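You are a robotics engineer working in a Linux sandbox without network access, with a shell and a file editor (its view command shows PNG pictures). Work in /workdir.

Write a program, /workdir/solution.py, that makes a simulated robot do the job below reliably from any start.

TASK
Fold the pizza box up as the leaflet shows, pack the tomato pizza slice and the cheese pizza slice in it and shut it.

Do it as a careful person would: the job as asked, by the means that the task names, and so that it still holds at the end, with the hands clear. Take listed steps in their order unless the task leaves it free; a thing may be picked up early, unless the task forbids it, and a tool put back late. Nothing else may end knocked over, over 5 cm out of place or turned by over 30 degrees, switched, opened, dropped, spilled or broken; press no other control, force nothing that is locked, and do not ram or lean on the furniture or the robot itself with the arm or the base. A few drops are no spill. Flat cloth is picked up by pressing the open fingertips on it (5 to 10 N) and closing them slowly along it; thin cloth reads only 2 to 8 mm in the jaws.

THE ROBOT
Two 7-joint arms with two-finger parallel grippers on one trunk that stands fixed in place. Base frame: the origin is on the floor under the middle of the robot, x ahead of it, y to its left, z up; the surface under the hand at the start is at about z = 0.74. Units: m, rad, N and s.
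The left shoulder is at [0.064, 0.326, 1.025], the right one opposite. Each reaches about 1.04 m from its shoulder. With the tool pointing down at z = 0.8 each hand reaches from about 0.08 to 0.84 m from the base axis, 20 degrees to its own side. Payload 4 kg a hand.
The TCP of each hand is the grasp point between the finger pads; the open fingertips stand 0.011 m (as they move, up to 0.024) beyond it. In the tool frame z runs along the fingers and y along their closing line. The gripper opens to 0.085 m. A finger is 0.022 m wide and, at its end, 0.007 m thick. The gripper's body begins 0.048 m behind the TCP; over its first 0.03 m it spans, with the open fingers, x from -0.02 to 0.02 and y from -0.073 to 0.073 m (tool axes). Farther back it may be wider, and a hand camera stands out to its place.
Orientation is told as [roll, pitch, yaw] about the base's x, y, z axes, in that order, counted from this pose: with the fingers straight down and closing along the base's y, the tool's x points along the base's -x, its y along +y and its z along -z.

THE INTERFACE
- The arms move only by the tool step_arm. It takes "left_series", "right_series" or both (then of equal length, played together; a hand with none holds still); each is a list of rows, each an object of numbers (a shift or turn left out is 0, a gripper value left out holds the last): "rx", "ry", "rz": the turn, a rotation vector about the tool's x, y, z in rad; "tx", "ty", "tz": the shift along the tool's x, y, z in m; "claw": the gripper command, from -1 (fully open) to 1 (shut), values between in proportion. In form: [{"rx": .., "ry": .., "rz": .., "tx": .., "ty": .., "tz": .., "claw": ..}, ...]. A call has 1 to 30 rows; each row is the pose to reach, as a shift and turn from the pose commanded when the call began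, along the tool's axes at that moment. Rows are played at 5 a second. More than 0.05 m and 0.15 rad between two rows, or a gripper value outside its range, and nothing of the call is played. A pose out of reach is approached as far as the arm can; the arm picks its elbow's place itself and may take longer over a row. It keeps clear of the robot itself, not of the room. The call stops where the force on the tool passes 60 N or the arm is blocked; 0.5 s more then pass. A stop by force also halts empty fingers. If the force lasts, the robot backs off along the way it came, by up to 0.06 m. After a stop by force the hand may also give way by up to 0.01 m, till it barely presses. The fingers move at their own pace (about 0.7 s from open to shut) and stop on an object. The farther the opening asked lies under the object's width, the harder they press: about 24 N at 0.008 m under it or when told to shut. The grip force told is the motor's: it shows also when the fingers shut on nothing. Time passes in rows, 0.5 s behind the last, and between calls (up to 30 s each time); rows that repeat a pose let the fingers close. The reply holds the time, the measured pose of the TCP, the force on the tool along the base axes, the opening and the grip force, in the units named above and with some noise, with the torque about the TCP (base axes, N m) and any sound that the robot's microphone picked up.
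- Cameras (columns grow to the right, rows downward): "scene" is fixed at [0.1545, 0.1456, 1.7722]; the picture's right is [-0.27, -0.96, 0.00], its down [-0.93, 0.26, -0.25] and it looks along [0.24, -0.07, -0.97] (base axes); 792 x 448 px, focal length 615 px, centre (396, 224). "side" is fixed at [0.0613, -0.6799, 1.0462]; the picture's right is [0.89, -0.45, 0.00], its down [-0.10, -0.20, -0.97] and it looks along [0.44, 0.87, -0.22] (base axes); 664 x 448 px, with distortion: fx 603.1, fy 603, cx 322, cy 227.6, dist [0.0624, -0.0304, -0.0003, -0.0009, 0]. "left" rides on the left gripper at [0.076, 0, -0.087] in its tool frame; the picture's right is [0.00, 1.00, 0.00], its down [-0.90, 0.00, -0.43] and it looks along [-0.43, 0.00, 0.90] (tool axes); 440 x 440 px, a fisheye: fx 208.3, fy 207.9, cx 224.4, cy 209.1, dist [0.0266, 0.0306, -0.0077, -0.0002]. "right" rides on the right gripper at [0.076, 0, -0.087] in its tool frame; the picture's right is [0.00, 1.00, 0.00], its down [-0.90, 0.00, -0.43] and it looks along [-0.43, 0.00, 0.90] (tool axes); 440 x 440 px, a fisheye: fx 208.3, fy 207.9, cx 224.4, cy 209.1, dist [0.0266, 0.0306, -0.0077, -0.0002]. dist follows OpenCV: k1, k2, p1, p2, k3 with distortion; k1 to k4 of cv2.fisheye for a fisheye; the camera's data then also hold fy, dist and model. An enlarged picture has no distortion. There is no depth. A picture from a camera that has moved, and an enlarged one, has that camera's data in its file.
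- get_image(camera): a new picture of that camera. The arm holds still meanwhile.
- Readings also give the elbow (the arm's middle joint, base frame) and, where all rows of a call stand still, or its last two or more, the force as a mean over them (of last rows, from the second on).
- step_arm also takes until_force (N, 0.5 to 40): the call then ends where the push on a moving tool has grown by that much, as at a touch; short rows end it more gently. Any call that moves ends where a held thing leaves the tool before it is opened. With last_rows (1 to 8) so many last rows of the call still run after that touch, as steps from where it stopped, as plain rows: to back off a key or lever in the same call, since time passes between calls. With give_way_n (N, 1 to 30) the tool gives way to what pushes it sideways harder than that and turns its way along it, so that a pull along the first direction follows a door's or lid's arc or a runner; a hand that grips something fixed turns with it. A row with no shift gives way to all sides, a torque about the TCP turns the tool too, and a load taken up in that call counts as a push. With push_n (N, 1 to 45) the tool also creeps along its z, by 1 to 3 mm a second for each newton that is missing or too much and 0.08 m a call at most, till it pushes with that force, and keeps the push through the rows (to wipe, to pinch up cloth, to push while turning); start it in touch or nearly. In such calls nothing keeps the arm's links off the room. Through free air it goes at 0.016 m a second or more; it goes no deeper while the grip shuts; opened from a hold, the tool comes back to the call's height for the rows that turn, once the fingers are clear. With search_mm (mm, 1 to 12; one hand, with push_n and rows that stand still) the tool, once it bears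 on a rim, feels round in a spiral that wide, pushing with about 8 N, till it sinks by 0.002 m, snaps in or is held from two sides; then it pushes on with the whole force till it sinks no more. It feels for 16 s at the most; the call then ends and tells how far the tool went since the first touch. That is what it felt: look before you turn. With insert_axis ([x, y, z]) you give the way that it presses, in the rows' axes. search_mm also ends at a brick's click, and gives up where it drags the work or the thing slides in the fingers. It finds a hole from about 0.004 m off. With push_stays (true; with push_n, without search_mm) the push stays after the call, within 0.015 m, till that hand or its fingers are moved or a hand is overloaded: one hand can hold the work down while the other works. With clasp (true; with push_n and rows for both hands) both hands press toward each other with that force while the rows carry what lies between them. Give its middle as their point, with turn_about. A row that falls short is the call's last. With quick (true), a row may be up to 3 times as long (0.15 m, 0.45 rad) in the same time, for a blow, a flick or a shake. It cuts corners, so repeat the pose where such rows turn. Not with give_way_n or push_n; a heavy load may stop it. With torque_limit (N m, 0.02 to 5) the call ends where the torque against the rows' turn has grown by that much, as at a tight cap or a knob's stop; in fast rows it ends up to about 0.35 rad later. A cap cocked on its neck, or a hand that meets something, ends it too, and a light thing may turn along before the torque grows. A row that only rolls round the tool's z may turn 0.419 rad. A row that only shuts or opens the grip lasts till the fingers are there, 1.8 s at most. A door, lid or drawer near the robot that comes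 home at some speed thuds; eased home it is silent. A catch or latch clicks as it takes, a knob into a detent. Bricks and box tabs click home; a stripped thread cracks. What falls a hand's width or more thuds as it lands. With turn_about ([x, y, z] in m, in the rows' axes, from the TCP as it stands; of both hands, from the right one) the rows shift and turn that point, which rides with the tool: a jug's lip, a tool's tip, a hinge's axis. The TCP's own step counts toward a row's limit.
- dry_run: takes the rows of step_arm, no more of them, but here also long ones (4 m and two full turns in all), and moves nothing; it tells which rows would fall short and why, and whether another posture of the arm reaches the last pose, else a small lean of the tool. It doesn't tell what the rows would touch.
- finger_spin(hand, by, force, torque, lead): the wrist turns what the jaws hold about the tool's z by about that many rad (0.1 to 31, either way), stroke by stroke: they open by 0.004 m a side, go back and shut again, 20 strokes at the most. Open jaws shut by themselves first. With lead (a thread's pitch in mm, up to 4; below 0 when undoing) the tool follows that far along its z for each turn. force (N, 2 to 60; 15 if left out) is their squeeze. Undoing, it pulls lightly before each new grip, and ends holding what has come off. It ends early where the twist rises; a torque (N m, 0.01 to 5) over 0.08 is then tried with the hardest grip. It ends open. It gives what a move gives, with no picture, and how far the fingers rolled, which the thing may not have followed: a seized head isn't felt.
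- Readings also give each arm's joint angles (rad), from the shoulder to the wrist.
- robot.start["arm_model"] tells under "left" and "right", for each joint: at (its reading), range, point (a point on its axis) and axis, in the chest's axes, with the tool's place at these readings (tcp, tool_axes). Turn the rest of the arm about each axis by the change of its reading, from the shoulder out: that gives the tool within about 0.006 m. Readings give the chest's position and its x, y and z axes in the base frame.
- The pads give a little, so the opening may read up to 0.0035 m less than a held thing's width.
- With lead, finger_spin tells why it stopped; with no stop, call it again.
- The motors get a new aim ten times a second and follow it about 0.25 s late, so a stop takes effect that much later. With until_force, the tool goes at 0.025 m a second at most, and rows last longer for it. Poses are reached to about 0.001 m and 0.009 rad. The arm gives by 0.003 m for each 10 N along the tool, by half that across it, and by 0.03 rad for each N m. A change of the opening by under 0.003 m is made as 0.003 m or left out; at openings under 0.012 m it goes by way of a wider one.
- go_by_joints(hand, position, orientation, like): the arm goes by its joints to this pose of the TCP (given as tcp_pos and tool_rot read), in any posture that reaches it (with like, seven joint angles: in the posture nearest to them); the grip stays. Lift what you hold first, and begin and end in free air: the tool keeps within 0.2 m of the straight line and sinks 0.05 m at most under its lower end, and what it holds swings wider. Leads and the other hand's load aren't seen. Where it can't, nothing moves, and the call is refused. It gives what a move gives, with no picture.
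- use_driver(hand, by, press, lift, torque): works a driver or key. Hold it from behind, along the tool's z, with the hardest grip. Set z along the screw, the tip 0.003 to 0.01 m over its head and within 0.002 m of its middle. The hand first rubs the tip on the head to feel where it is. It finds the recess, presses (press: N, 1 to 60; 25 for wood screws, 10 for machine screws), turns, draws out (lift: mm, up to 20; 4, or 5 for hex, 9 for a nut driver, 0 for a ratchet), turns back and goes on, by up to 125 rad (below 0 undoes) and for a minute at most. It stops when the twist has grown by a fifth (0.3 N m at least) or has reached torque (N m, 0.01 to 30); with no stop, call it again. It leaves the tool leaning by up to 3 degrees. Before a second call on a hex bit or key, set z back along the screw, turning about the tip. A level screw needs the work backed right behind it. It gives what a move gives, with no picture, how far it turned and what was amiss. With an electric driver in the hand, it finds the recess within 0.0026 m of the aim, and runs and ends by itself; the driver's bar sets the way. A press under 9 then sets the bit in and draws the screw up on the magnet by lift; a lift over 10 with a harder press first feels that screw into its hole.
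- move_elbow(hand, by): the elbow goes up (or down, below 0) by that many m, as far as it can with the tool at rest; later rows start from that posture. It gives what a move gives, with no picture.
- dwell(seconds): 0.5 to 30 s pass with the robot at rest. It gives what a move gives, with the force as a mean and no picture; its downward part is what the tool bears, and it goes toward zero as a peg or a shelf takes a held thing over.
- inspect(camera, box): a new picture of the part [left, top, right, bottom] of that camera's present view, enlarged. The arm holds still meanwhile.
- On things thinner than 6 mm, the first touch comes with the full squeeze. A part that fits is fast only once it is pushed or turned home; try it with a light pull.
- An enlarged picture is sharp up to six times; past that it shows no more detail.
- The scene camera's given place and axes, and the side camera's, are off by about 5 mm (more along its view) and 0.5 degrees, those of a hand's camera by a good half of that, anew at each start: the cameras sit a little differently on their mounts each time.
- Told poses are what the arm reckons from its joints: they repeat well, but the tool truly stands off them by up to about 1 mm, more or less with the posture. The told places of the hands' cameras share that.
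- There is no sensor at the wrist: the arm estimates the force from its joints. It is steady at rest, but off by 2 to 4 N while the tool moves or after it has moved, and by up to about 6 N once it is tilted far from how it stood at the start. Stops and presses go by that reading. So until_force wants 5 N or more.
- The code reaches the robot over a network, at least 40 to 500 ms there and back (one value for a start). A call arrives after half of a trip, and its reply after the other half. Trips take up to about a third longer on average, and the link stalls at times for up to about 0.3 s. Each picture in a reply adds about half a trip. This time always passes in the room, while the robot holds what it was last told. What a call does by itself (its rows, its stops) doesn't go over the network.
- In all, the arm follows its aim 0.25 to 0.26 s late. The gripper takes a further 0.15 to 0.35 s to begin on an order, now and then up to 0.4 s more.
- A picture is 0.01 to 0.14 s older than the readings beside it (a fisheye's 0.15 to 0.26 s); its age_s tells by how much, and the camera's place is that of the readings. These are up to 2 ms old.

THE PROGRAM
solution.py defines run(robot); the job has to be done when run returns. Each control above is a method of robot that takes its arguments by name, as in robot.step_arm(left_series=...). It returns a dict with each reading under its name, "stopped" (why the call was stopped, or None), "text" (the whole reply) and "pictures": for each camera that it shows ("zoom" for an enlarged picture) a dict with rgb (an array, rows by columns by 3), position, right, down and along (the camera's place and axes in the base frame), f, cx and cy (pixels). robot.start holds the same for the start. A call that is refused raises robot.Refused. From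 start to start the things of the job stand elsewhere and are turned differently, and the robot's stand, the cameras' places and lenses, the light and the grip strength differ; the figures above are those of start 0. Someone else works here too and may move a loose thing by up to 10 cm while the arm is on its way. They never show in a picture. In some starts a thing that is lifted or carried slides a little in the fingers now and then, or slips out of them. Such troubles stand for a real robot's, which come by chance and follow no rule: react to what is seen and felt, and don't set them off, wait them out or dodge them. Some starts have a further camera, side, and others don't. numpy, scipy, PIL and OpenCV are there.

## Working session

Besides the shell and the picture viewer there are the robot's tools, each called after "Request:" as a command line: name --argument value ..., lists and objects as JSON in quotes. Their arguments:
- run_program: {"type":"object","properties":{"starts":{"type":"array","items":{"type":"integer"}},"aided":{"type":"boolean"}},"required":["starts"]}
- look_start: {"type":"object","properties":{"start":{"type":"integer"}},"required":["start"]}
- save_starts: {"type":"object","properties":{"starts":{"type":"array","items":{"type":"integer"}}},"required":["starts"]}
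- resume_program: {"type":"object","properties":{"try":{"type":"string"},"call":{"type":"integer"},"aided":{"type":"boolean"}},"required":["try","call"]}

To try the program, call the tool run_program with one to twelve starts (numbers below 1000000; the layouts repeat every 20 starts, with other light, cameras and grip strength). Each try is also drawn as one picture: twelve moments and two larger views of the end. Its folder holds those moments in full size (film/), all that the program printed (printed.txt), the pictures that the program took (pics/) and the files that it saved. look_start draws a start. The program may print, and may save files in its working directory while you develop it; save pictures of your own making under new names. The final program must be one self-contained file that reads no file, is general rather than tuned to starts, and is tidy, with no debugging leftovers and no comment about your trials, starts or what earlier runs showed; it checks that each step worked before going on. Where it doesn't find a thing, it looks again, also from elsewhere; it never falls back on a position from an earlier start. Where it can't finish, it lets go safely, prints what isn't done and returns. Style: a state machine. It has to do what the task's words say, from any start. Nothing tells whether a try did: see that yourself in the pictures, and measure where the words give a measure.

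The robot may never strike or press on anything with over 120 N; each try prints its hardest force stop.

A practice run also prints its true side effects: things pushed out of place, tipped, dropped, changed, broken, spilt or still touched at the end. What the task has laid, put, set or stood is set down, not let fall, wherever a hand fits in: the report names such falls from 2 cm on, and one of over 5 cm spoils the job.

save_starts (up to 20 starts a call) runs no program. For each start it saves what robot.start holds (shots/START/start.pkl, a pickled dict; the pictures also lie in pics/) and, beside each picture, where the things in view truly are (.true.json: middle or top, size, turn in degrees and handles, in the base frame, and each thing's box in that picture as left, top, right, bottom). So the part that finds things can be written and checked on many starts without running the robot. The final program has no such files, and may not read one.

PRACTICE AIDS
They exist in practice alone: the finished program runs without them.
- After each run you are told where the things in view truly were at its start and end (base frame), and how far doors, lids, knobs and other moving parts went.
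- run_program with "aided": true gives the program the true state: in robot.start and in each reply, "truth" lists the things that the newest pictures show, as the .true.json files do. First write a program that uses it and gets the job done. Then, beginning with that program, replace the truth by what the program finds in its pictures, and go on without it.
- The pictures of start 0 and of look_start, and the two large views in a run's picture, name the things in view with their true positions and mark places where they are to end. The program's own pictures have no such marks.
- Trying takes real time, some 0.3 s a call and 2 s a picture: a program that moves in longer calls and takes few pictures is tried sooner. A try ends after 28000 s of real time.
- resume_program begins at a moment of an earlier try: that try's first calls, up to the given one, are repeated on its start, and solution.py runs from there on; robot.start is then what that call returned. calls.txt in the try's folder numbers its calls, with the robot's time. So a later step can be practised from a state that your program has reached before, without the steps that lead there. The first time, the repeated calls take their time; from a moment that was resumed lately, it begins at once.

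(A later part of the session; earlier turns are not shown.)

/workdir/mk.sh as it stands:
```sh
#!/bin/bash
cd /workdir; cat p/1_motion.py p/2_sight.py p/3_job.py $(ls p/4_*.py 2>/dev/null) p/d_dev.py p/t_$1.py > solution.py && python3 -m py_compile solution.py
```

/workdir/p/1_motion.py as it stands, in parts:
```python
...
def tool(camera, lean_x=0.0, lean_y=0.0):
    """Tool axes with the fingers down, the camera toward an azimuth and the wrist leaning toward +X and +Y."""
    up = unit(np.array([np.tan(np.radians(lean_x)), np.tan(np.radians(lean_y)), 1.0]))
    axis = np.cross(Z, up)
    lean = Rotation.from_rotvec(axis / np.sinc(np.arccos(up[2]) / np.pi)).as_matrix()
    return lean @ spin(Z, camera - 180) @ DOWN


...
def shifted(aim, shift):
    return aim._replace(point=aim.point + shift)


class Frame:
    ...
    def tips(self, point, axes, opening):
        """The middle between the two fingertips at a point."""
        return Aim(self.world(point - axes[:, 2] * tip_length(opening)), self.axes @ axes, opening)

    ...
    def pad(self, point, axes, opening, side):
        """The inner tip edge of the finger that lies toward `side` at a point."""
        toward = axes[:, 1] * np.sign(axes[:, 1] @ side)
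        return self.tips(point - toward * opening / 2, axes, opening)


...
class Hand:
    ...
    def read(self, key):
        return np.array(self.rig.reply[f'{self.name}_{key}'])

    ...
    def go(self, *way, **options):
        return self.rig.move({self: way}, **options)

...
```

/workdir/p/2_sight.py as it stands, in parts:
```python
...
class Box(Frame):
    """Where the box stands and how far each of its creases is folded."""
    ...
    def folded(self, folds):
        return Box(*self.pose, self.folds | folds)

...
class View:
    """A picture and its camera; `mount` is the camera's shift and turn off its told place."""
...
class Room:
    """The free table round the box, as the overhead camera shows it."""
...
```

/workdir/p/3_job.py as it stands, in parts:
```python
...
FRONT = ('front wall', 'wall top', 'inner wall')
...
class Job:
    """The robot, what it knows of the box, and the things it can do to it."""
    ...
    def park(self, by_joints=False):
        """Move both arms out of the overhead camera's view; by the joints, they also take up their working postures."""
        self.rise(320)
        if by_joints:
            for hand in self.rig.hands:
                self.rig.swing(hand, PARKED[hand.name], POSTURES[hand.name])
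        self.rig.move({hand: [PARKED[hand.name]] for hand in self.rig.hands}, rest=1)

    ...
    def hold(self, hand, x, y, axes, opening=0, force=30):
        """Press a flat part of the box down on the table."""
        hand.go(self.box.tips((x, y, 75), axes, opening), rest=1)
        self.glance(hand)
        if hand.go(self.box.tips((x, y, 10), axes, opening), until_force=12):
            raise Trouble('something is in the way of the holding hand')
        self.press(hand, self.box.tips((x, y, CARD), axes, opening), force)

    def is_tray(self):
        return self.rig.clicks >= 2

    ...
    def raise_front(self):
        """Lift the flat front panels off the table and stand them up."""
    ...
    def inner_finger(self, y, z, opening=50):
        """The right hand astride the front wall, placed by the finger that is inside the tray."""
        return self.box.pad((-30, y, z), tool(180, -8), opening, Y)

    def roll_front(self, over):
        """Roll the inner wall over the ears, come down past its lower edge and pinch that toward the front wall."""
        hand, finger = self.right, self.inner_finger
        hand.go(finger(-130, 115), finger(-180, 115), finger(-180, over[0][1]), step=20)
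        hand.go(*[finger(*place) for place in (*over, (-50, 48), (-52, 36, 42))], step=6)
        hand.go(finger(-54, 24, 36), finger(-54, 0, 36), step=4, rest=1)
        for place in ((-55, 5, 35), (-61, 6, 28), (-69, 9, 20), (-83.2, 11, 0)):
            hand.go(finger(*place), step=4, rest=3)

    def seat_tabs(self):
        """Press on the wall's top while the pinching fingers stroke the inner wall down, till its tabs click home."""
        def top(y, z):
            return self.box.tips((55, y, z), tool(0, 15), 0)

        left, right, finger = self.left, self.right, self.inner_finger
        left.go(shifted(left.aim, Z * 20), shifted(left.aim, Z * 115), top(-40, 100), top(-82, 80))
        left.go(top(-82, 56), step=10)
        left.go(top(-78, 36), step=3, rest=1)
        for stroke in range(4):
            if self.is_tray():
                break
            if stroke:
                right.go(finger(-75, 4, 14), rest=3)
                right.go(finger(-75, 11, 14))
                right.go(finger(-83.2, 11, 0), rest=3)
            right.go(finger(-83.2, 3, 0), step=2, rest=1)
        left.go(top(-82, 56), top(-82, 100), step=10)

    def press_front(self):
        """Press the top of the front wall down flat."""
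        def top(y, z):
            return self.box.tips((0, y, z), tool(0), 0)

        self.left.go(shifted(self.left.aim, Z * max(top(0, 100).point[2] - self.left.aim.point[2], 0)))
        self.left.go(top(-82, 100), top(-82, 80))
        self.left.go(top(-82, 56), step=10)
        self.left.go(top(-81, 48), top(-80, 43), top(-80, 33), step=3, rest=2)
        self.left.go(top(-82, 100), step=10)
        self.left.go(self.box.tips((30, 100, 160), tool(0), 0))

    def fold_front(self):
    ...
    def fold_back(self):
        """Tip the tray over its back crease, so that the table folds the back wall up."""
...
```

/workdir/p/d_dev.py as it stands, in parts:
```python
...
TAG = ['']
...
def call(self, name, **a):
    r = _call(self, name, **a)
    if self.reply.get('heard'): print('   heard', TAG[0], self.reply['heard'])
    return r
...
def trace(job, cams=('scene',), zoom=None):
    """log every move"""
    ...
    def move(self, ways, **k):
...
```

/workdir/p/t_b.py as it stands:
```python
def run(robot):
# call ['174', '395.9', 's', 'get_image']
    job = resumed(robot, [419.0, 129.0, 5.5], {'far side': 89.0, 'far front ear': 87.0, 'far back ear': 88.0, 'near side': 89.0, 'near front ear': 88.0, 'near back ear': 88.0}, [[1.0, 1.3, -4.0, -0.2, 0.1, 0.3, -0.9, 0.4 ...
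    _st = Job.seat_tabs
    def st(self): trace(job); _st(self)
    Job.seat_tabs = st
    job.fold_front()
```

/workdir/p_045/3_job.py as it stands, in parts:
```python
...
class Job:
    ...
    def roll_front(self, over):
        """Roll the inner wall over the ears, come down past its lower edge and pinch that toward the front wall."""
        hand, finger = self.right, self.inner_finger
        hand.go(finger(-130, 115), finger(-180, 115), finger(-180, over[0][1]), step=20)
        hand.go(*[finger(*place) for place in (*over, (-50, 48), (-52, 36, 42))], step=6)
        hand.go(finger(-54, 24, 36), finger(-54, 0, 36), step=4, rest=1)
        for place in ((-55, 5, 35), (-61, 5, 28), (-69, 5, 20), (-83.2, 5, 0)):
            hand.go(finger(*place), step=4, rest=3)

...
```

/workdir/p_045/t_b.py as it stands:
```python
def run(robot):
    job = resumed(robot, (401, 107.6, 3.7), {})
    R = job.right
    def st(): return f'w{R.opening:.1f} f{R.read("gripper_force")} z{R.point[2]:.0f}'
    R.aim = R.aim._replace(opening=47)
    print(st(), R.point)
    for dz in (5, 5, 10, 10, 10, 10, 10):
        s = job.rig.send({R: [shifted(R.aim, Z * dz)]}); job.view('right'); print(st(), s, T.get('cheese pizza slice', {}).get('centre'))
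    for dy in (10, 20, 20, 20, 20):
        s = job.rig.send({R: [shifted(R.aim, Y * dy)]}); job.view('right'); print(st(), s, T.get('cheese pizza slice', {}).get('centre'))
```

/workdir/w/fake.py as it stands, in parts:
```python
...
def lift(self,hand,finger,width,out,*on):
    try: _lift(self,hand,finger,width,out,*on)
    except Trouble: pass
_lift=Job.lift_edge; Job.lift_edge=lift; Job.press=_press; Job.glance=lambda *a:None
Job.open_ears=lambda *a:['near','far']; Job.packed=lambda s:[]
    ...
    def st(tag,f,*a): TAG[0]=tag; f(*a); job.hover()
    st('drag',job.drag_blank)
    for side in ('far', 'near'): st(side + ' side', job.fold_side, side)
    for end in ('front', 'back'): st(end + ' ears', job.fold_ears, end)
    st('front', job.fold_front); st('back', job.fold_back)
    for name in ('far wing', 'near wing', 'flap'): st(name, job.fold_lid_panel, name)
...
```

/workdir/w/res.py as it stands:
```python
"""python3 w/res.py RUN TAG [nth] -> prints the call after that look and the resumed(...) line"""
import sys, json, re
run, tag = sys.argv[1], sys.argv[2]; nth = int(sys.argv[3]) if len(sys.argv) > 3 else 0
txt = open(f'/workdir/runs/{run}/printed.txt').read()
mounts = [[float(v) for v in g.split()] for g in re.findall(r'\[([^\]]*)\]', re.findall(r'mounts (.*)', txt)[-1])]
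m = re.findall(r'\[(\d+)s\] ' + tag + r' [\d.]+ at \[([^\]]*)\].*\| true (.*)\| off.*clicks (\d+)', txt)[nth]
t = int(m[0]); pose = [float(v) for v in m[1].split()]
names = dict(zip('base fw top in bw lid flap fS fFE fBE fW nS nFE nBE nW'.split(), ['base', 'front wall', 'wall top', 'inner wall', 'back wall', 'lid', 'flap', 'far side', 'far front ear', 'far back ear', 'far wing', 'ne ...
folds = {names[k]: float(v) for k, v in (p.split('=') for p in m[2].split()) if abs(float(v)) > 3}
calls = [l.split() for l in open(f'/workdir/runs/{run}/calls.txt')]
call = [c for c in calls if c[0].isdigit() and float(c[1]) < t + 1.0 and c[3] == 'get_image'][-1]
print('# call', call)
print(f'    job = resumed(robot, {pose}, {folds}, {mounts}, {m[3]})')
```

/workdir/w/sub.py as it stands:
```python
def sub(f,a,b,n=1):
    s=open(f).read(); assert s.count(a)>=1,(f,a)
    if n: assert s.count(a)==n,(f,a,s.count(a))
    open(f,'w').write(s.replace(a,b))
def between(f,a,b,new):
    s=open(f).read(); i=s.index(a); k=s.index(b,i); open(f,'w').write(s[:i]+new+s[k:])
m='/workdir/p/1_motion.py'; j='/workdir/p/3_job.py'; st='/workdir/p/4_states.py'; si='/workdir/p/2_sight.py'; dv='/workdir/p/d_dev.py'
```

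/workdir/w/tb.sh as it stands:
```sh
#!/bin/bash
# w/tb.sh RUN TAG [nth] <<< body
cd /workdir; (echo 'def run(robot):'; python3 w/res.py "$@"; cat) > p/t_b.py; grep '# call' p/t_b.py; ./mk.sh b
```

Request:
resume_program --try "051_start27" --call 174 --aided true

```text
start 27: the program ran to its end; ended at 488 s after 59 calls; force stops 0; side effects: none; picture: runs/059_start27/film.png
truly, at the start (base frame, m): pizza box middle [0.386, 0.113, 0.741], turned 19.0 degrees; tomato pizza slice middle [0.545, -0.185, 0.757], turned -156.0 degrees; pizza box inside top [0.385, 0.115, 0.743], turned 19.0 degrees; cheese pizza slice middle [0.465, -0.221, 0.757], turned -156.0 degrees; leaflet middle [0.718, 0.197, 0.873], turned -76.0 degrees; clear pane middle [0.423, -0.35, 0.794], turned 0.0 degrees; pizza box right side middle [0.485, 0.148, 0.741], turned to 0.0 degrees (shut 90.0, open 0.0); pizza box right back ear middle [0.449, 0.252, 0.741], turned to 0.0 degrees (shut 90.0, open 0.0); pizza box right front ear middle [0.522, 0.041, 0.741], turned to -0.0 degrees (shut 90.0, open 0.0); pizza box back wall middle [0.349, 0.218, 0.741], turned to -0.0 degrees (shut 90.0, open 0.0); pizza board middle [0.505, -0.203, 0.744], turned 114.0 degrees; yellow sign middle [0.423, -0.41, 0.765], turned 0.0 degrees; pane holder middle [0.423, -0.38, 0.752], turned 0.0 degrees; pizza box front wall middle [0.422, 0.008, 0.741], turned to -0.0 degrees (shut 90.0, open 0.0); pizza box right lid wing middle [0.404, 0.352, 0.741], turned to 0.0 degrees (shut 90.0, open 0.0); pizza box wall top middle [0.431, -0.018, 0.741], turned to 0.0 degrees (shut 90.0, open 0.0)
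truly, at the end (base frame, m): pizza box middle [0.42, 0.13, 0.742], turned 6.0 degrees; tomato pizza slice middle [0.545, -0.185, 0.757], turned -156.0 degrees; pizza box inside top [0.419, 0.132, 0.743], turned 6.0 degrees; cheese pizza slice middle [0.465, -0.221, 0.757], turned -156.0 degrees; pizza box left front ear middle [0.376, 0.042, 0.765], turned to 89.6 degrees (shut 90.0, open 0.0); pizza box wall top middle [0.428, 0.047, 0.79], turned to 88.8 degrees (shut 90.0, open 0.0); pizza box right back ear middle [0.466, 0.219, 0.766], turned to 88.3 degrees (shut 90.0, open 0.0); pizza box front wall middle [0.428, 0.044, 0.766], turned to 89.4 degrees (shut 90.0, open 0.0); pizza box inner wall middle [0.427, 0.051, 0.766], turned to 90.4 degrees (shut 90.0, open 0.0); pizza box left back ear middle [0.357, 0.209, 0.765], turned to 88.2 degrees (shut 90.0, open 0.0); pizza box back wall middle [0.409, 0.241, 0.742], turned to -0.1 degrees (shut 90.0, open 0.0); pizza box right side middle [0.501, 0.138, 0.766], turned to 90.0 degrees (shut 90.0, open 0.0); pizza box left side middle [0.339, 0.123, 0.766], turned to 90.4 degrees (shut 90.0, open 0.0); pizza box right front ear middle [0.48, 0.052, 0.766], turned to 89.6 degrees (shut 90.0, open 0.0); pizza box lid middle [0.399, 0.346, 0.741], turned to 0.1 degrees (shut 90.0, open 0.0); pizza box right lid wing middle [0.493, 0.358, 0.742], turned to 0.2 degrees (shut 90.0, open 0.0)
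truly, parts that move: pizza box right side turns from 90 (shut) to 0 (open) degrees: 0 at the start, 0 to 90.4 on the way, 90 at the end; pizza box right back ear turns from 90 (shut) to 0 (open) degrees: 0 at the start, 0 to 88.4 on the way, 88.3 at the end; pizza box right front ear turns from 90 (shut) to 0 (open) degrees: -0 at the start, -0 to 90.1 on the way, 89.6 at the end; pizza box back wall turns from 90 (shut) to 0 (open) degrees: -0 at the start, -1.6 to 2.1 on the way, -0.1 at the end; pizza box front wall turns from 90 (shut) to 0 (open) degrees: -0 at the start, -0.1 to 90.7 on the way, 89.4 at the end; pizza box right lid wing turns from 90 (shut) to 0 (open) degrees: 0 at the start, 0 to 0.2 on the way, 0.2 at the end; pizza box wall top turns from 90 (shut) to 0 (open) degrees: 0 at the start, -0.7 to 89.8 on the way, 88.8 at the end; pizza box left front ear turns from 90 (shut) to 0 (open) degrees: 87.8 at the start, 87.8 to 90.2 on the way, 89.6 at the end
3.6  10.1] w10 g[ 0.2 -0.4 -0.5] F[-0. -0. -6.] | [-0.9  1.1] fw=90 top=61 in=119 fFE=90
458s l [ 55.4 -82.6  55. ] w0 g[ 0.1 -4.5 19.1] F[-5. -0. 33.] R [-30.  -82.8   4.4] w9 g[-0.3  0.4  1.8] F[-2. -1.  0.] | [0.1 1. ] fw=90 top=67 in=113 fFE=90
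   heard  click, click
460s l [ 55.5 -81.7  53.7] w0 g[ 0.2 -3.6 17.8] F[-4. -0. 32.] R [-29.6 -81.8   4.8] w14 g[0.4 0.2 0.8] F[ 0. -0. -1.] | [0.2 2. ] fw=90 top=82 in=98 fFE=90
462s l [ 55.6 -81.7  53.6] w0 g[ 0.3 -3.6 17.7] F[-4. -0. 32.] R [-30.1 -81.3  11.6] w14 g[-0.1  0.6  0.6] F[-0.  0. -1.] | [0.2 2. ] fw=90 top=82 in=98 fFE=90
463s l [ 55.8 -82.1  53.6] w0 g[ 0.5 -3.9 17.7] F[-3. -1. 32.] R [-29.5 -82.8  11.9] w10 g[0.4 0.4 1.3] F[2. 0. 1.] | [0.1 1. ] fw=90 top=83 in=98 fFE=90
465s l [ 55.8 -82.   53.5] w0 g[ 0.5 -3.8 17.6] F[-3. -0. 31.] R [-29.4 -82.8  11.8] w10 g[0.5 0.5 9.2] F[-1. -3. 15.] | [0.2 2. ] fw=90 top=83 in=98 fFE=90
468s L [ 55.2 -82.1 100.3] w0 g[ 0.1 -0.   0.3] F[ 0. -1. -3.] r [-29.3 -82.6  11.7] w10 g[0.5 0.6 9.1] F[-1. -3. 14.] | [0.2 2. ] fw=90 top=83 in=97 fFE=90
470s l [ 55.3 -81.8  99.8] w0 g[ 0.3  0.1 -0.2] F[ 0. -1. -3.] R [-29.2 -82.8   6.7] w30 g[0.7 0.2 0.6] F[-0.  2. -1.] | [0.1 1. ] fw=90 top=82 in=98 fFE=90
473s l [ 55.3 -81.8  99.9] w0 g[ 0.3  0.1 -0.1] F[ 0. -1. -3.] R [ -29.8 -125.3  115.5] w50 g[ 0.1 -0.3  0.4] F[-1.  2. -1.] | [0.1 1. ] fw=90 top=82 in=98 fFE=90
475s l [ 55.2 -81.8  99.8] w0 g[ 0.2  0.1 -0.2] F[ 0. -1. -3.] R [ -99.3 -150.8  130.9] w50 g[ 0.6 -0.9  0.8] F[-1.  1. -1.] | [0.1 1. ] fw=90 top=82 in=98 fFE=90
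476s L [ 55.2 -81.9  99.8] w0 g[ 0.2  0.  -1. ] F[ 0. -1. -3.] r [ -99.4 -149.9  130.7] w50 g[0.6 0.  0.6] F[-1.  1. -1.] | [0.1 1. ] fw=90 top=82 in=98 fFE=90
478s L [  0.6 -82.4  79.4] w0 g[ 0.5 -0.4 -0.6] F[ 1. -1. -1.] r [ -99.4 -149.8  130.7] w50 g[0.6 0.1 0.6] F[-1.  1. -1.] | [0.1 1. ] fw=90 top=82 in=98 fFE=90
480s L [  0.5 -82.2  55.3] w0 g[ 0.4 -0.2 -0.7] F[ 1. -0. -0.] r [ -99.3 -149.8  130.7] w50 g[0.7 0.1 0.6] F[-1.  1. -1.] | [0.1 1. ] fw=90 top=82 in=98 fFE=90
483s L [  1.  -83.6  50.7] w0 g[ 0.8 -3.5 17.7] F[-3.  1. 34.] r [ -99.8 -149.8  130.9] w50 g[0.2 0.2 0.8] F[-1.  1. -1.] | [1.1 0.9] fw=90 top=90 in=91 fFE=90
485s L [  0.3 -82.   99.7] w0 g[ 0.1  0.  -0.3] F[ 0. -0. -2.] r [ -99.3 -149.8  130.7] w50 g[0.7 0.1 0.6] F[-1.  1. -1.] | [1.1 0.9] fw=89 top=89 in=90 fFE=90
488s L [ 29.9 100.2 160.2] w0 g[-0.3  0.2  0.2] F[ 0. -2. -1.] r [ -99.2 -149.6  130.8] w50 g[0.7 0.3 0.7] F[-1.  1. -1.] | [1.1 0.9] fw=89 top=89 in=90 fFE=90
```

```bash
cd /workdir; cat > /tmp/e.py <<'EOF'
exec(open('/workdir/w/sub.py').read())
sub(j, "((-55, 5, 35), (-61, 6, 28), (-69, 9, 20), (-83.2, 11, 0))", "((-55, 5, 35), (-61, 5, 28), (-69, 5, 20), (-83.2, 5, 0))")
between(j, "    def seat_tabs(self):", "    def press_front(self):", '''    def seat_tabs(self):
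        """Press on the wall's top: the pinch sets the inner wall's tabs over their slots, and eased, lets them drop in."""
        def top(y, z):
            return self.box.tips((55, y, z), tool(0, 15), 0)

        left, right = self.left, self.right
        left.go(shifted(left.aim, Z * 20), shifted(left.aim, Z * 115), top(-40, 100), top(-82, 80))
        left.go(top(-82, 56), step=10)
        for y, z in ((-78.5, 36), (-78, 33), (-77.5, 30), (-77.5, 30)):
            right.go(self.inner_finger(-83.2, 5, 0), rest=4)
            left.go(top(y, z), step=3, rest=1)
            right.go(self.inner_finger(-75.5, 5, 13), rest=4)
            if self.is_tray():
                break
        left.go(top(-82, 56), top(-82, 100), step=10)

''')
sub(j, "((-55, 5, 35), (-61, 5, 28), (-69, 5, 20), (-83.2, 5, 0))", "((-55, 5, 35), (-61, 5, 28), (-69, 5, 20), (-83.2, 5, 0))")
EOF
python3 /tmp/e.py; w/tb.sh 051_start27 BACK_EARS <<'EOF'
    job.box = Box(*(job.box.pose + (1, 2, 1)), job.box.folds)
    _st = Job.seat_tabs
    def st(self): trace(job); _st(self); raise SystemExit
    Job.seat_tabs = st
    job.fold_front()
EOF
```

```text
# call ['174', '395.9', 's', 'get_image']
```

Request:
resume_program --try "051_start27" --call 174 --aided true

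```text
start 27: the program ran to its end; ended at 472 s after 41 calls; force stops 0; side effects: none; picture: runs/060_start27/film.png
truly, at the start (base frame, m): pizza box middle [0.386, 0.113, 0.741], turned 19.0 degrees; tomato pizza slice middle [0.545, -0.185, 0.757], turned -156.0 degrees; pizza box inside top [0.385, 0.115, 0.743], turned 19.0 degrees; cheese pizza slice middle [0.465, -0.221, 0.757], turned -156.0 degrees; leaflet middle [0.718, 0.197, 0.873], turned -76.0 degrees; clear pane middle [0.423, -0.35, 0.794], turned 0.0 degrees; pizza box right side middle [0.485, 0.148, 0.741], turned to 0.0 degrees (shut 90.0, open 0.0); pizza box right back ear middle [0.449, 0.252, 0.741], turned to 0.0 degrees (shut 90.0, open 0.0); pizza box right front ear middle [0.522, 0.041, 0.741], turned to -0.0 degrees (shut 90.0, open 0.0); pizza box back wall middle [0.349, 0.218, 0.741], turned to -0.0 degrees (shut 90.0, open 0.0); pizza board middle [0.505, -0.203, 0.744], turned 114.0 degrees; yellow sign middle [0.423, -0.41, 0.765], turned 0.0 degrees; pane holder middle [0.423, -0.38, 0.752], turned 0.0 degrees; pizza box front wall middle [0.422, 0.008, 0.741], turned to -0.0 degrees (shut 90.0, open 0.0); pizza box right lid wing middle [0.404, 0.352, 0.741], turned to 0.0 degrees (shut 90.0, open 0.0); pizza box wall top middle [0.431, -0.018, 0.741], turned to 0.0 degrees (shut 90.0, open 0.0)
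truly, at the end (base frame, m): pizza box middle [0.42, 0.132, 0.742], turned 6.0 degrees; tomato pizza slice middle [0.545, -0.185, 0.757], turned -156.0 degrees; pizza box inside top [0.42, 0.133, 0.743], turned 6.0 degrees; cheese pizza slice middle [0.465, -0.221, 0.757], turned -156.0 degrees; pizza box left front ear middle [0.377, 0.043, 0.765], turned to 89.6 degrees (shut 90.0, open 0.0); pizza box inner wall middle [0.428, 0.052, 0.766], turned to 91.7 degrees (shut 90.0, open 0.0); pizza box front wall middle [0.429, 0.045, 0.766], turned to 89.4 degrees (shut 90.0, open 0.0); pizza box wall top middle [0.429, 0.049, 0.79], turned to 87.4 degrees (shut 90.0, open 0.0); pizza box right front ear middle [0.481, 0.054, 0.765], turned to 89.6 degrees (shut 90.0, open 0.0); pizza box left side middle [0.339, 0.123, 0.766], turned to 90.4 degrees (shut 90.0, open 0.0); pizza box right side middle [0.501, 0.14, 0.766], turned to 90.0 degrees (shut 90.0, open 0.0); pizza box left back ear middle [0.357, 0.21, 0.765], turned to 88.1 degrees (shut 90.0, open 0.0); pizza box right back ear middle [0.465, 0.221, 0.765], turned to 88.3 degrees (shut 90.0, open 0.0); pizza box back wall middle [0.408, 0.242, 0.742], turned to -0.0 degrees (shut 90.0, open 0.0); leaflet middle [0.718, 0.197, 0.873], turned -76.0 degrees; pizza board middle [0.505, -0.203, 0.744], turned 114.0 degrees
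truly, parts that move: pizza box right side turns from 90 (shut) to 0 (open) degrees: 0 at the start, 0 to 90.3 on the way, 90 at the end; pizza box right back ear turns from 90 (shut) to 0 (open) degrees: 0 at the start, 0 to 88.4 on the way, 88.3 at the end; pizza box right front ear turns from 90 (shut) to 0 (open) degrees: -0 at the start, -0 to 90 on the way, 89.6 at the end; pizza box back wall turns from 90 (shut) to 0 (open) degrees: -0 at the start, -1.5 to 0.9 on the way, -0 at the end; pizza box front wall turns from 90 (shut) to 0 (open) degrees: -0 at the start, -0.2 to 90.6 on the way, 89.4 at the end; pizza box right lid wing turns from 90 (shut) to 0 (open) degrees: 0 at the start, 0 to 0.2 on the way, 0.2 at the end; pizza box wall top turns from 90 (shut) to 0 (open) degrees: 0 at the start, -0.5 to 88.1 on the way, 87.4 at the end; pizza box left front ear turns from 90 (shut) to 0 (open) degrees: 87.8 at the start, 87.8 to 90.1 on the way, 89.6 at the end
   glance 0.84 [-0.8 -2.6 -0.9] true-est [-1.  -2.  -1.5]
   press left depth 13.8 F [-3.8  5.  32.2] give [ 0.8  0.  13.6]
   lift right 13.2/18N 8.7/12N box [-1.2 -1.9] in=14
453s L [ 55.3 -81.9  79.4] w0 g[ 0.4  0.  -0.6] F[ 1.  1. -1.] r [-29.3 -83.3   5. ] w9 g[ 0.6 -0.   0.4] F[-2.  2. -2.] | [-2.   0.2] fw=91 top=57 in=122 fFE=90
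455s L [ 56.  -82.1  57. ] w0 g[ 0.9 -0.2  1. ] F[-1. -0.  4.] r [-30.1 -83.9   4.4] w9 g[-0.1 -0.8 -0.2] F[-2.  2. -2.] | [-2.   0.2] fw=91 top=59 in=121 fFE=90
458s l [ 56.3 -82.2  57. ] w0 g[ 1.2 -0.2  1. ] F[ 0. -0.  4.] R [-29.9 -83.7   5.4] w9 g[ 0.1 -0.5  0.8] F[-1.  3. -2.] | [-2.   0.2] fw=90 top=59 in=120 fFE=90
460s L [ 56.5 -82.2  56.2] w0 g[ 1.2 -3.6 20.2] F[-5.  0. 36.] r [-29.7 -83.9   5.8] w9 g[ 0.2 -0.7  1.2] F[ 0.  2. -2.] | [-2.   0.2] fw=90 top=61 in=119 fFE=90
463s l [ 55.9 -81.8  54.6] w0 g[ 0.7 -3.1 18.6] F[-5.  2. 35.] R [-29.3 -82.    6.2] w13 g[ 0.6 -0.   1.2] F[-1.  2. -2.] | [-0.9  1.1] fw=90 top=70 in=108 fFE=90
465s l [ 56.3 -81.3  54.5] w0 g[ 1.1 -2.7 18.5] F[-4.  3. 34.] R [-30.  -83.4   5. ] w9 g[-0.1 -0.3  0.4] F[-2.  2. -2.] | [-0.9  1.1] fw=90 top=71 in=109 fFE=90
467s L [ 56.6 -81.4  54.2] w0 g[ 1.3 -3.2 21.3] F[-4.  3. 39.] r [-29.8 -83.5   4.9] w9 g[ 0.1 -0.4  0.3] F[-2.  2. -2.] | [-1.   0.1] fw=90 top=72 in=108 fFE=90
   heard  click, click
469s l [ 56.8 -81.7  53. ] w0 g[ 1.5 -3.5 20.1] F[-4.  1. 36.] R [-29.5 -81.6   6. ] w14 g[0.4 0.3 1. ] F[-0.  2. -1.] | [0.1 1. ] fw=90 top=88 in=92 fFE=90
472s L [ 55.9 -82.1  99.9] w0 g[ 0.8 -0.1 -0.1] F[ 1.  0. -2.] r [-29.2 -81.8   5.6] w13 g[0.8 0.2 0.6] F[-0.  3. -1.] | [0.1 1. ] fw=89 top=87 in=92 fFE=90
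```

```bash
cd /workdir; cat > /tmp/e.py <<'EOF'
exec(open('/workdir/w/sub.py').read())
between(j, "    def roll_front(self, over):", "    def seat_tabs(self):", '''    def roll_front(self):
        """Push the standing front panels over the ears with the back of a finger."""
        hand, finger = self.right, self.inner_finger
        hand.go(finger(-130, 115), finger(-180, 115), finger(-180, 78), step=20)
        hand.go(*[finger(*place) for place in ((-135, 78), (-100, 88), (-72, 88), (-57, 76), (-51, 62), (-50, 48),
                                               (-52, 36, 42))], step=6)

    def regain_front(self):
        """Push front panels that have sprung back into an arch up again, with one finger outside and one on top."""
        def outer(y, z, lean):
            return self.box.pad((-30, y, z), tool(180, -8, lean), 42, -Y)

        self.right.go(outer(-175, 100, -35), outer(-175, 30, -35), step=20)
        self.right.go(outer(-120, 30, -35), outer(-89, 38, -30), outer(-89, 36, 0), step=5, turn=3)

    def pinch_front(self):
        """Come down past the inner wall's lower edge and draw that toward the front wall."""
        hand, finger = self.right, self.inner_finger
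        hand.go(finger(-54, 24, 36), finger(-54, 0, 36), step=4, rest=1)
        for place in ((-55, 5, 35), (-61, 5, 28), (-69, 5, 20), (-83.2, 5, 0)):
            hand.go(finger(*place), step=4, rest=3)

''')
between(j, "    def fold_front(self):", "    def fold_back(self):", '''    def fold_front(self):
        left, right, box = self.left, self.right, self.box
        clear = box.tips((-100, -150, 130), tool(180), 50)
        self.rig.move({right: [clear], left: [box.tips((0, 68, 130), tool(0, 0, 12), 0)]})
        if box.folds['front wall'] < 80:
            self.hold(left, 0, 68, tool(0, 0, 12), force=32)
            if box.folds['front wall'] < 30:
                self.raise_front()
            self.roll_front() if box.folds['inner wall'] + box.folds['wall top'] < 70 else self.regain_front()
            self.pinch_front()
            self.seat_tabs()
            right.go(self.inner_finger(-68, 6, 30), rest=4)
            right.go(self.inner_finger(-50, 20, 80), rest=3)
            right.go(self.inner_finger(-50, 100, 80), clear, step=15)
        if self.is_tray() or box.folds['front wall'] > 80:
            self.press_front()
            self.box = box.folded(dict.fromkeys(FRONT, 90))
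        else:
            left.go(box.tips((30, 100, 160), tool(0), 0))

''')
EOF
python3 /tmp/e.py; w/tb.sh 051_start33 FRONT 0 <<'EOF'
    trace(job)
    job.fold_front()
EOF
```

```text
# call ['197', '429.6', 's', 'get_image']
```

Request:
resume_program --try "051_start33" --call 197 --aided true

```text
start 33: the program ran to its end; ended at 494 s after 57 calls; force stops 0; side effects: none; picture: runs/061_start33/film.png
truly, at the start (base frame, m): pizza box middle [0.428, 0.22, 0.741], turned 27.0 degrees; tomato pizza slice middle [0.566, -0.025, 0.757], turned -152.0 degrees; pizza box inside top [0.428, 0.221, 0.743], turned 27.0 degrees; cheese pizza slice middle [0.489, -0.066, 0.757], turned -152.0 degrees; pizza box right side middle [0.523, 0.267, 0.741], turned to 0.0 degrees (shut 90.0, open 0.0); pizza box right back ear middle [0.473, 0.366, 0.741], turned to 0.0 degrees (shut 90.0, open 0.0); pizza box back wall middle [0.379, 0.319, 0.741], turned to -0.0 degrees (shut 90.0, open 0.0); pizza box right front ear middle [0.573, 0.167, 0.741], turned to -0.0 degrees (shut 90.0, open 0.0); pizza box front wall middle [0.478, 0.121, 0.741], turned to -0.0 degrees (shut 90.0, open 0.0); pizza box wall top middle [0.491, 0.096, 0.741], turned to 0.0 degrees (shut 90.0, open 0.0); pizza box left side middle [0.334, 0.172, 0.741], turned to 0.0 degrees (shut 90.0, open 0.0); clear pane middle [0.473, -0.2, 0.794], turned 0.0 degrees; pizza box inner wall middle [0.503, 0.072, 0.741], turned to 0.0 degrees (shut 90.0, open 0.0); pizza box left back ear middle [0.285, 0.271, 0.741], turned to 0.0 degrees (shut 90.0, open 0.0); pizza box left front ear middle [0.385, 0.072, 0.741], turned to -0.0 degrees (shut 90.0, open 0.0); pizza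 box right lid wing middle [0.415, 0.459, 0.741], turned to 0.0 degrees (shut 90.0, open 0.0)
truly, at the end (base frame, m): pizza box middle [0.433, 0.247, 0.742], turned 7.0 degrees; tomato pizza slice middle [0.566, -0.025, 0.757], turned -152.0 degrees; pizza box inside top [0.432, 0.249, 0.743], turned 7.0 degrees; cheese pizza slice middle [0.489, -0.066, 0.757], turned -152.0 degrees; pizza box left front ear middle [0.392, 0.158, 0.765], turned to 89.6 degrees (shut 90.0, open 0.0); pizza box wall top middle [0.443, 0.164, 0.79], turned to 90.1 degrees (shut 90.0, open 0.0); pizza box right back ear middle [0.476, 0.338, 0.766], turned to 86.7 degrees (shut 90.0, open 0.0); pizza box front wall middle [0.444, 0.161, 0.766], turned to 89.4 degrees (shut 90.0, open 0.0); pizza box inner wall middle [0.443, 0.168, 0.766], turned to 89.1 degrees (shut 90.0, open 0.0); pizza box left back ear middle [0.368, 0.324, 0.765], turned to 86.6 degrees (shut 90.0, open 0.0); pizza box back wall middle [0.418, 0.357, 0.742], turned to -0.0 degrees (shut 90.0, open 0.0); pizza box right side middle [0.514, 0.258, 0.766], turned to 89.3 degrees (shut 90.0, open 0.0); pizza box left side middle [0.352, 0.237, 0.766], turned to 90.4 degrees (shut 90.0, open 0.0); pizza box right front ear middle [0.495, 0.171, 0.766], turned to 89.6 degrees (shut 90.0, open 0.0); pizza box lid middle [0.405, 0.462, 0.741], turned to 0.0 degrees (shut 90.0, open 0.0); pizza box right lid wing middle [0.499, 0.477, 0.742], turned to 0.3 degrees (shut 90.0, open 0.0)
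truly, parts that move: pizza box right side turns from 90 (shut) to 0 (open) degrees: 0 at the start, 0 to 148.8 on the way, 89.3 at the end; pizza box right back ear turns from 90 (shut) to 0 (open) degrees: 0 at the start, -36.7 to 146.9 on the way, 86.7 at the end; pizza box back wall turns from 90 (shut) to 0 (open) degrees: -0 at the start, -1.6 to 0.6 on the way, -0 at the end; pizza box right front ear turns from 90 (shut) to 0 (open) degrees: -0 at the start, -36.8 to 145.9 on the way, 89.6 at the end; pizza box front wall turns from 90 (shut) to 0 (open) degrees: -0 at the start, -0.2 to 90.7 on the way, 89.4 at the end; pizza box wall top turns from 90 (shut) to 0 (open) degrees: 0 at the start, 0 to 91.3 on the way, 90.1 at the end; pizza box left side turns from 90 (shut) to 0 (open) degrees: 0 at the start, 0 to 151.7 on the way, 90.4 at the end; pizza box inner wall turns from 90 (shut) to 0 (open) degrees: 0 at the start, 0 to 124.7 on the way, 89.1 at the end
1] F[-4. -1.  1.] | [ 1.6 -1.1] fw=91 top=57 in=122 fFE=90
466s L [ 55.1 -82.3  78.8] w0 g[ 0.2 -0.3 -1.2] F[-1.  1. -2.] r [-28.6 -82.4   4.5] w9 g[ 1.4  0.8 -0.1] F[-0.  2.  2.] | [2.8 0.7] fw=91 top=58 in=121 fFE=90
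467s L [ 55.2 -82.5  56.5] w0 g[ 0.2 -0.5  0.5] F[-1. -1.  3.] r [-28.5 -82.4   4.5] w9 g[ 1.4  0.8 -0.1] F[-0.  2.  2.] | [2.8 0.7] fw=91 top=58 in=121 fFE=90
469s l [ 55.2 -82.6  56.5] w0 g[ 0.2 -0.5  0.5] F[-1. -1.  3.] R [-28.5 -82.4   4.5] w9 g[ 1.4  0.8 -0.1] F[-0.  1.  3.] | [2.8 0.7] fw=91 top=59 in=121 fFE=90
471s L [ 55.7 -82.8  55.7] w0 g[ 0.5 -4.1 19.7] F[-8.  0. 39.] r [-28.5 -82.5   4.4] w9 g[ 1.5  0.7 -0.2] F[2. 2. 2.] | [2.8 0.7] fw=90 top=60 in=120 fFE=90
   heard  click, click
473s l [ 55.9 -81.8  52.7] w0 g[ 0.7 -3.2 16.7] F[-5. -0. 34.] R [-29.7 -81.2   4.8] w13 g[ 0.3  0.8 -0.2] F[-1.  2.  1.] | [3.8 0.6] fw=90 top=91 in=90 fFE=90
475s L [ 55.9 -81.6  99.3] w0 g[ 1.   0.4 -0.7] F[ 1. -3. -1.] r [-29.2 -81.1   4.5] w13 g[ 0.9  0.9 -0.5] F[-1.  2.  1.] | [3.8 0.6] fw=89 top=89 in=90 fFE=90
478s l [ 55.8 -81.8  99.1] w0 g[ 0.8  0.2 -0.9] F[ 1. -3. -1.] R [-29.4 -82.3   5.5] w30 g[ 0.6  0.7 -0.6] F[-1.  1.  1.] | [3.8 0.6] fw=89 top=89 in=90 fFE=90
480s l [ 55.8 -81.7  99.1] w0 g[ 0.8  0.3 -0.9] F[ 1. -3. -1.] R [-29.8 -89.5  19.7] w81 g[ 0.3  0.5 -0.6] F[-0.  1.  0.] | [3.8 0.6] fw=89 top=89 in=90 fFE=90
483s l [ 55.8 -81.7  99.1] w0 g[ 0.8  0.3 -0.9] F[ 1. -3. -1.] R [ -99.6 -149.8  130.1] w51 g[ 0.4  0.2 -0.1] F[-0.  0.  0.] | [3.8 0.6] fw=89 top=89 in=90 fFE=90
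484s L [ 55.5 -82.  100.4] w0 g[ 0.5  0.1 -0.4] F[ 2. -3. -1.] r [ -99.3 -149.5  129.6] w51 g[ 0.6  0.5 -0.6] F[-0.  1. -0.] | [3.8 0.6] fw=89 top=89 in=90 fFE=90
486s L [ -0.2 -82.2  79.3] w0 g[-0.3 -0.2 -0.7] F[-0. -2. -4.] r [ -99.6 -149.4  129.6] w51 g[ 0.3  0.6 -0.6] F[-0.  1. -0.] | [3.8 0.6] fw=89 top=89 in=90 fFE=90
487s L [ -0.1 -81.8  54.7] w0 g[-0.1  0.1 -1.3] F[ 1. -2. -1.] r [ -99.5 -149.5  129.7] w51 g[ 0.4  0.5 -0.5] F[-0.  0. -0.] | [3.8 0.6] fw=89 top=89 in=90 fFE=90
490s L [  0.6 -83.8  50. ] w0 g[ 0.5 -3.7 17. ] F[-5.  2. 38.] r [-100.1 -149.6  130. ] w51 g[-0.1  0.4 -0.2] F[-0.  0. -0.] | [3.8 0.6] fw=90 top=91 in=89 fFE=90
492s L [  0.9 -82.5  99.8] w0 g[ 0.9 -0.5 -0.2] F[-1. -0. -2.] r [ -99.5 -149.5  129.7] w51 g[ 0.4  0.5 -0.5] F[-0.  0. -0.] | [3.8 0.6] fw=89 top=90 in=89 fFE=90
494s L [ 30.2  99.4 159. ] w0 g[ 0.2 -0.5 -1. ] F[-1. -0. -2.] r [ -99.4 -149.5  129.8] w51 g[ 0.5  0.5 -0.4] F[-0.  1. -0.] | [3.8 0.6] fw=89 top=90 in=89 fFE=90
```

```bash
cd /workdir; cut -c1-230 runs/061_start33/printed.txt | sed -n 8,15p | sed 's/^\([0-9]*s\).* R /\1 /'
cat > /tmp/e.py <<'EOF'
exec(open('/workdir/w/sub.py').read())
sub(j, """            self.roll_front() if box.folds['inner wall'] + box.folds['wall top'] < 70 else self.regain_front()
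""", """            if box.folds['front wall'] < 30 or box.folds['wall top'] + box.folds['inner wall'] < 70:
                self.roll_front()
            else:
                self.regain_front()
""")
f='/workdir/w/fake.py'
sub(f, "st('drag',job.drag_blank)", "job.room=Room(View(sc,np.zeros(9)),b); job.survey=lambda **k:job.park(); st('drag',job.make_room)")
sub(f, "st('front', job.fold_front); st('back', job.fold_back)", """Job.holds_tray=lambda s:True; job.rig.clicks=2
    st('front', job.fold_front); keep=job.box; job.box=keep.folded({'front wall':50,'wall top':30,'inner wall':70}); st('regain',job.fold_front)
    st('slide',job.make_room); st('back', job.fold_back)
    job.box=job.box.folded({'base':33}); st('level',job.make_room)""")
sub(f, "_lift=Job.lift_edge; Job.lift_edge=lift;", "Job.lift_edge=lift;")
sub(f, "    try: _lift(self,hand,finger,width,out,*on)", "    try: _lift(self,hand,finger,width,out,*on)")
EOF
python3 /tmp/e.py; ./mk.sh a; cd w; python3 fake.py "[1]" 2>&1 | tail -30
```

```text
444s [ -30.7 -158.5   42.5] w42 g[ 0.1 -0.7  0.6] F[-0.  1. -1.] | [0.7 0. ] 
450s [-29.8 -69.2  36.5] w43 g[ 0.1 -1.1  0.3] F[-1. -1.  1.] | [0.7 0. ] fw=86 top=35 in=88
453s [-30.  -71.4   4.1] w37 g[-0.2  0.5  3.9] F[-1.  1.  7.] | [0.7 0. ] fw=87 top=40 in=106
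455s [-29.8 -72.4   4.3] w37 g[ 0.1  0.2 -0.9] F[-0.  4. -0.] | [0.7 0. ] fw=86 top=40 in=106
456s [-30.  -74.2   4.3] w29 g[-0.1  0.8 -0.8] F[ 1.  5. -0.] | [ 1.7 -0.1] fw=88 top=38 in=116
461s [-30.1 -79.    4.5] w19 g[ 0.   0.  -0.5] F[-1.  1. -1.] | [ 1.6 -1.1] fw=90 top=42 in=124 fFE=90
463s [-29.8 -83.7   4.5] w9 g[ 0.2 -0.3 -0.1] F[-4. -1.  1.] | [ 1.6 -1.1] fw=91 top=57 in=122 fFE=90
466s L [ 55.1 -82.3  78.8] w0 g[ 0.2 -0.3 -1.2] F[-1.  1. -2.] r [-28.6 -82.4   4.5] w9 g[ 1.4  0.8 -0.1] F[-0.  2.  2.] | [2.8 0.7] fw=91 top=58 in=121 fFE=90
1 survey (94, [-18.0, 100.0, 211.0], [37.0, -136.0, 211.0])
1 drag (124, [-0.0, 82.0, 244.0], [0.0, -118.0, 244.0])
1 far side (21, [78.0, -50.0, 55.0], [-40.0, -50.0, 7.0])
1 near side (11, [30.0, 50.0, 7.0], [-78.0, 50.0, 55.0])
1 front ears (41, [0.0, 59.0, 7.0], [-68.0, -58.0, 39.0])
1 back ears (41, [-68.0, 58.0, 39.0], [0.0, -59.0, 7.0])
1 front (24, [0.0, -82.0, 77.0], [-100.0, -150.0, 151.0])
1 regain (24, [0.0, -82.0, 77.0], [-100.0, -150.0, 151.0])
1 slide (124, [0.0, 100.0, 211.0], [0.0, -100.0, 211.0])
1 back (160, [0.0, 100.0, 211.0], [-10.0, -136.0, 222.0])
1 level (179, [0.0, 155.0, 211.0], [-0.0, -100.0, 211.0])
1 far wing (10, [26.0, 264.0, 31.0], [-50.0, 199.0, 6.0])
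1 near wing (0, [22.0, 242.0, 6.0], [-75.0, 208.0, 29.0])
1 flap (21, [0.0, 266.0, 52.0], [-0.0, 164.0, 6.0])
1 tomato (77, [0.0, 155.0, 211.0], [35.0, 2.0, 58.0])
1 cheese (77, [0.0, 155.0, 211.0], [35.0, 2.0, 58.0])
1 shut (66, [-0.0, 40.0, 84.0], [-0.0, -88.0, 76.0])
```

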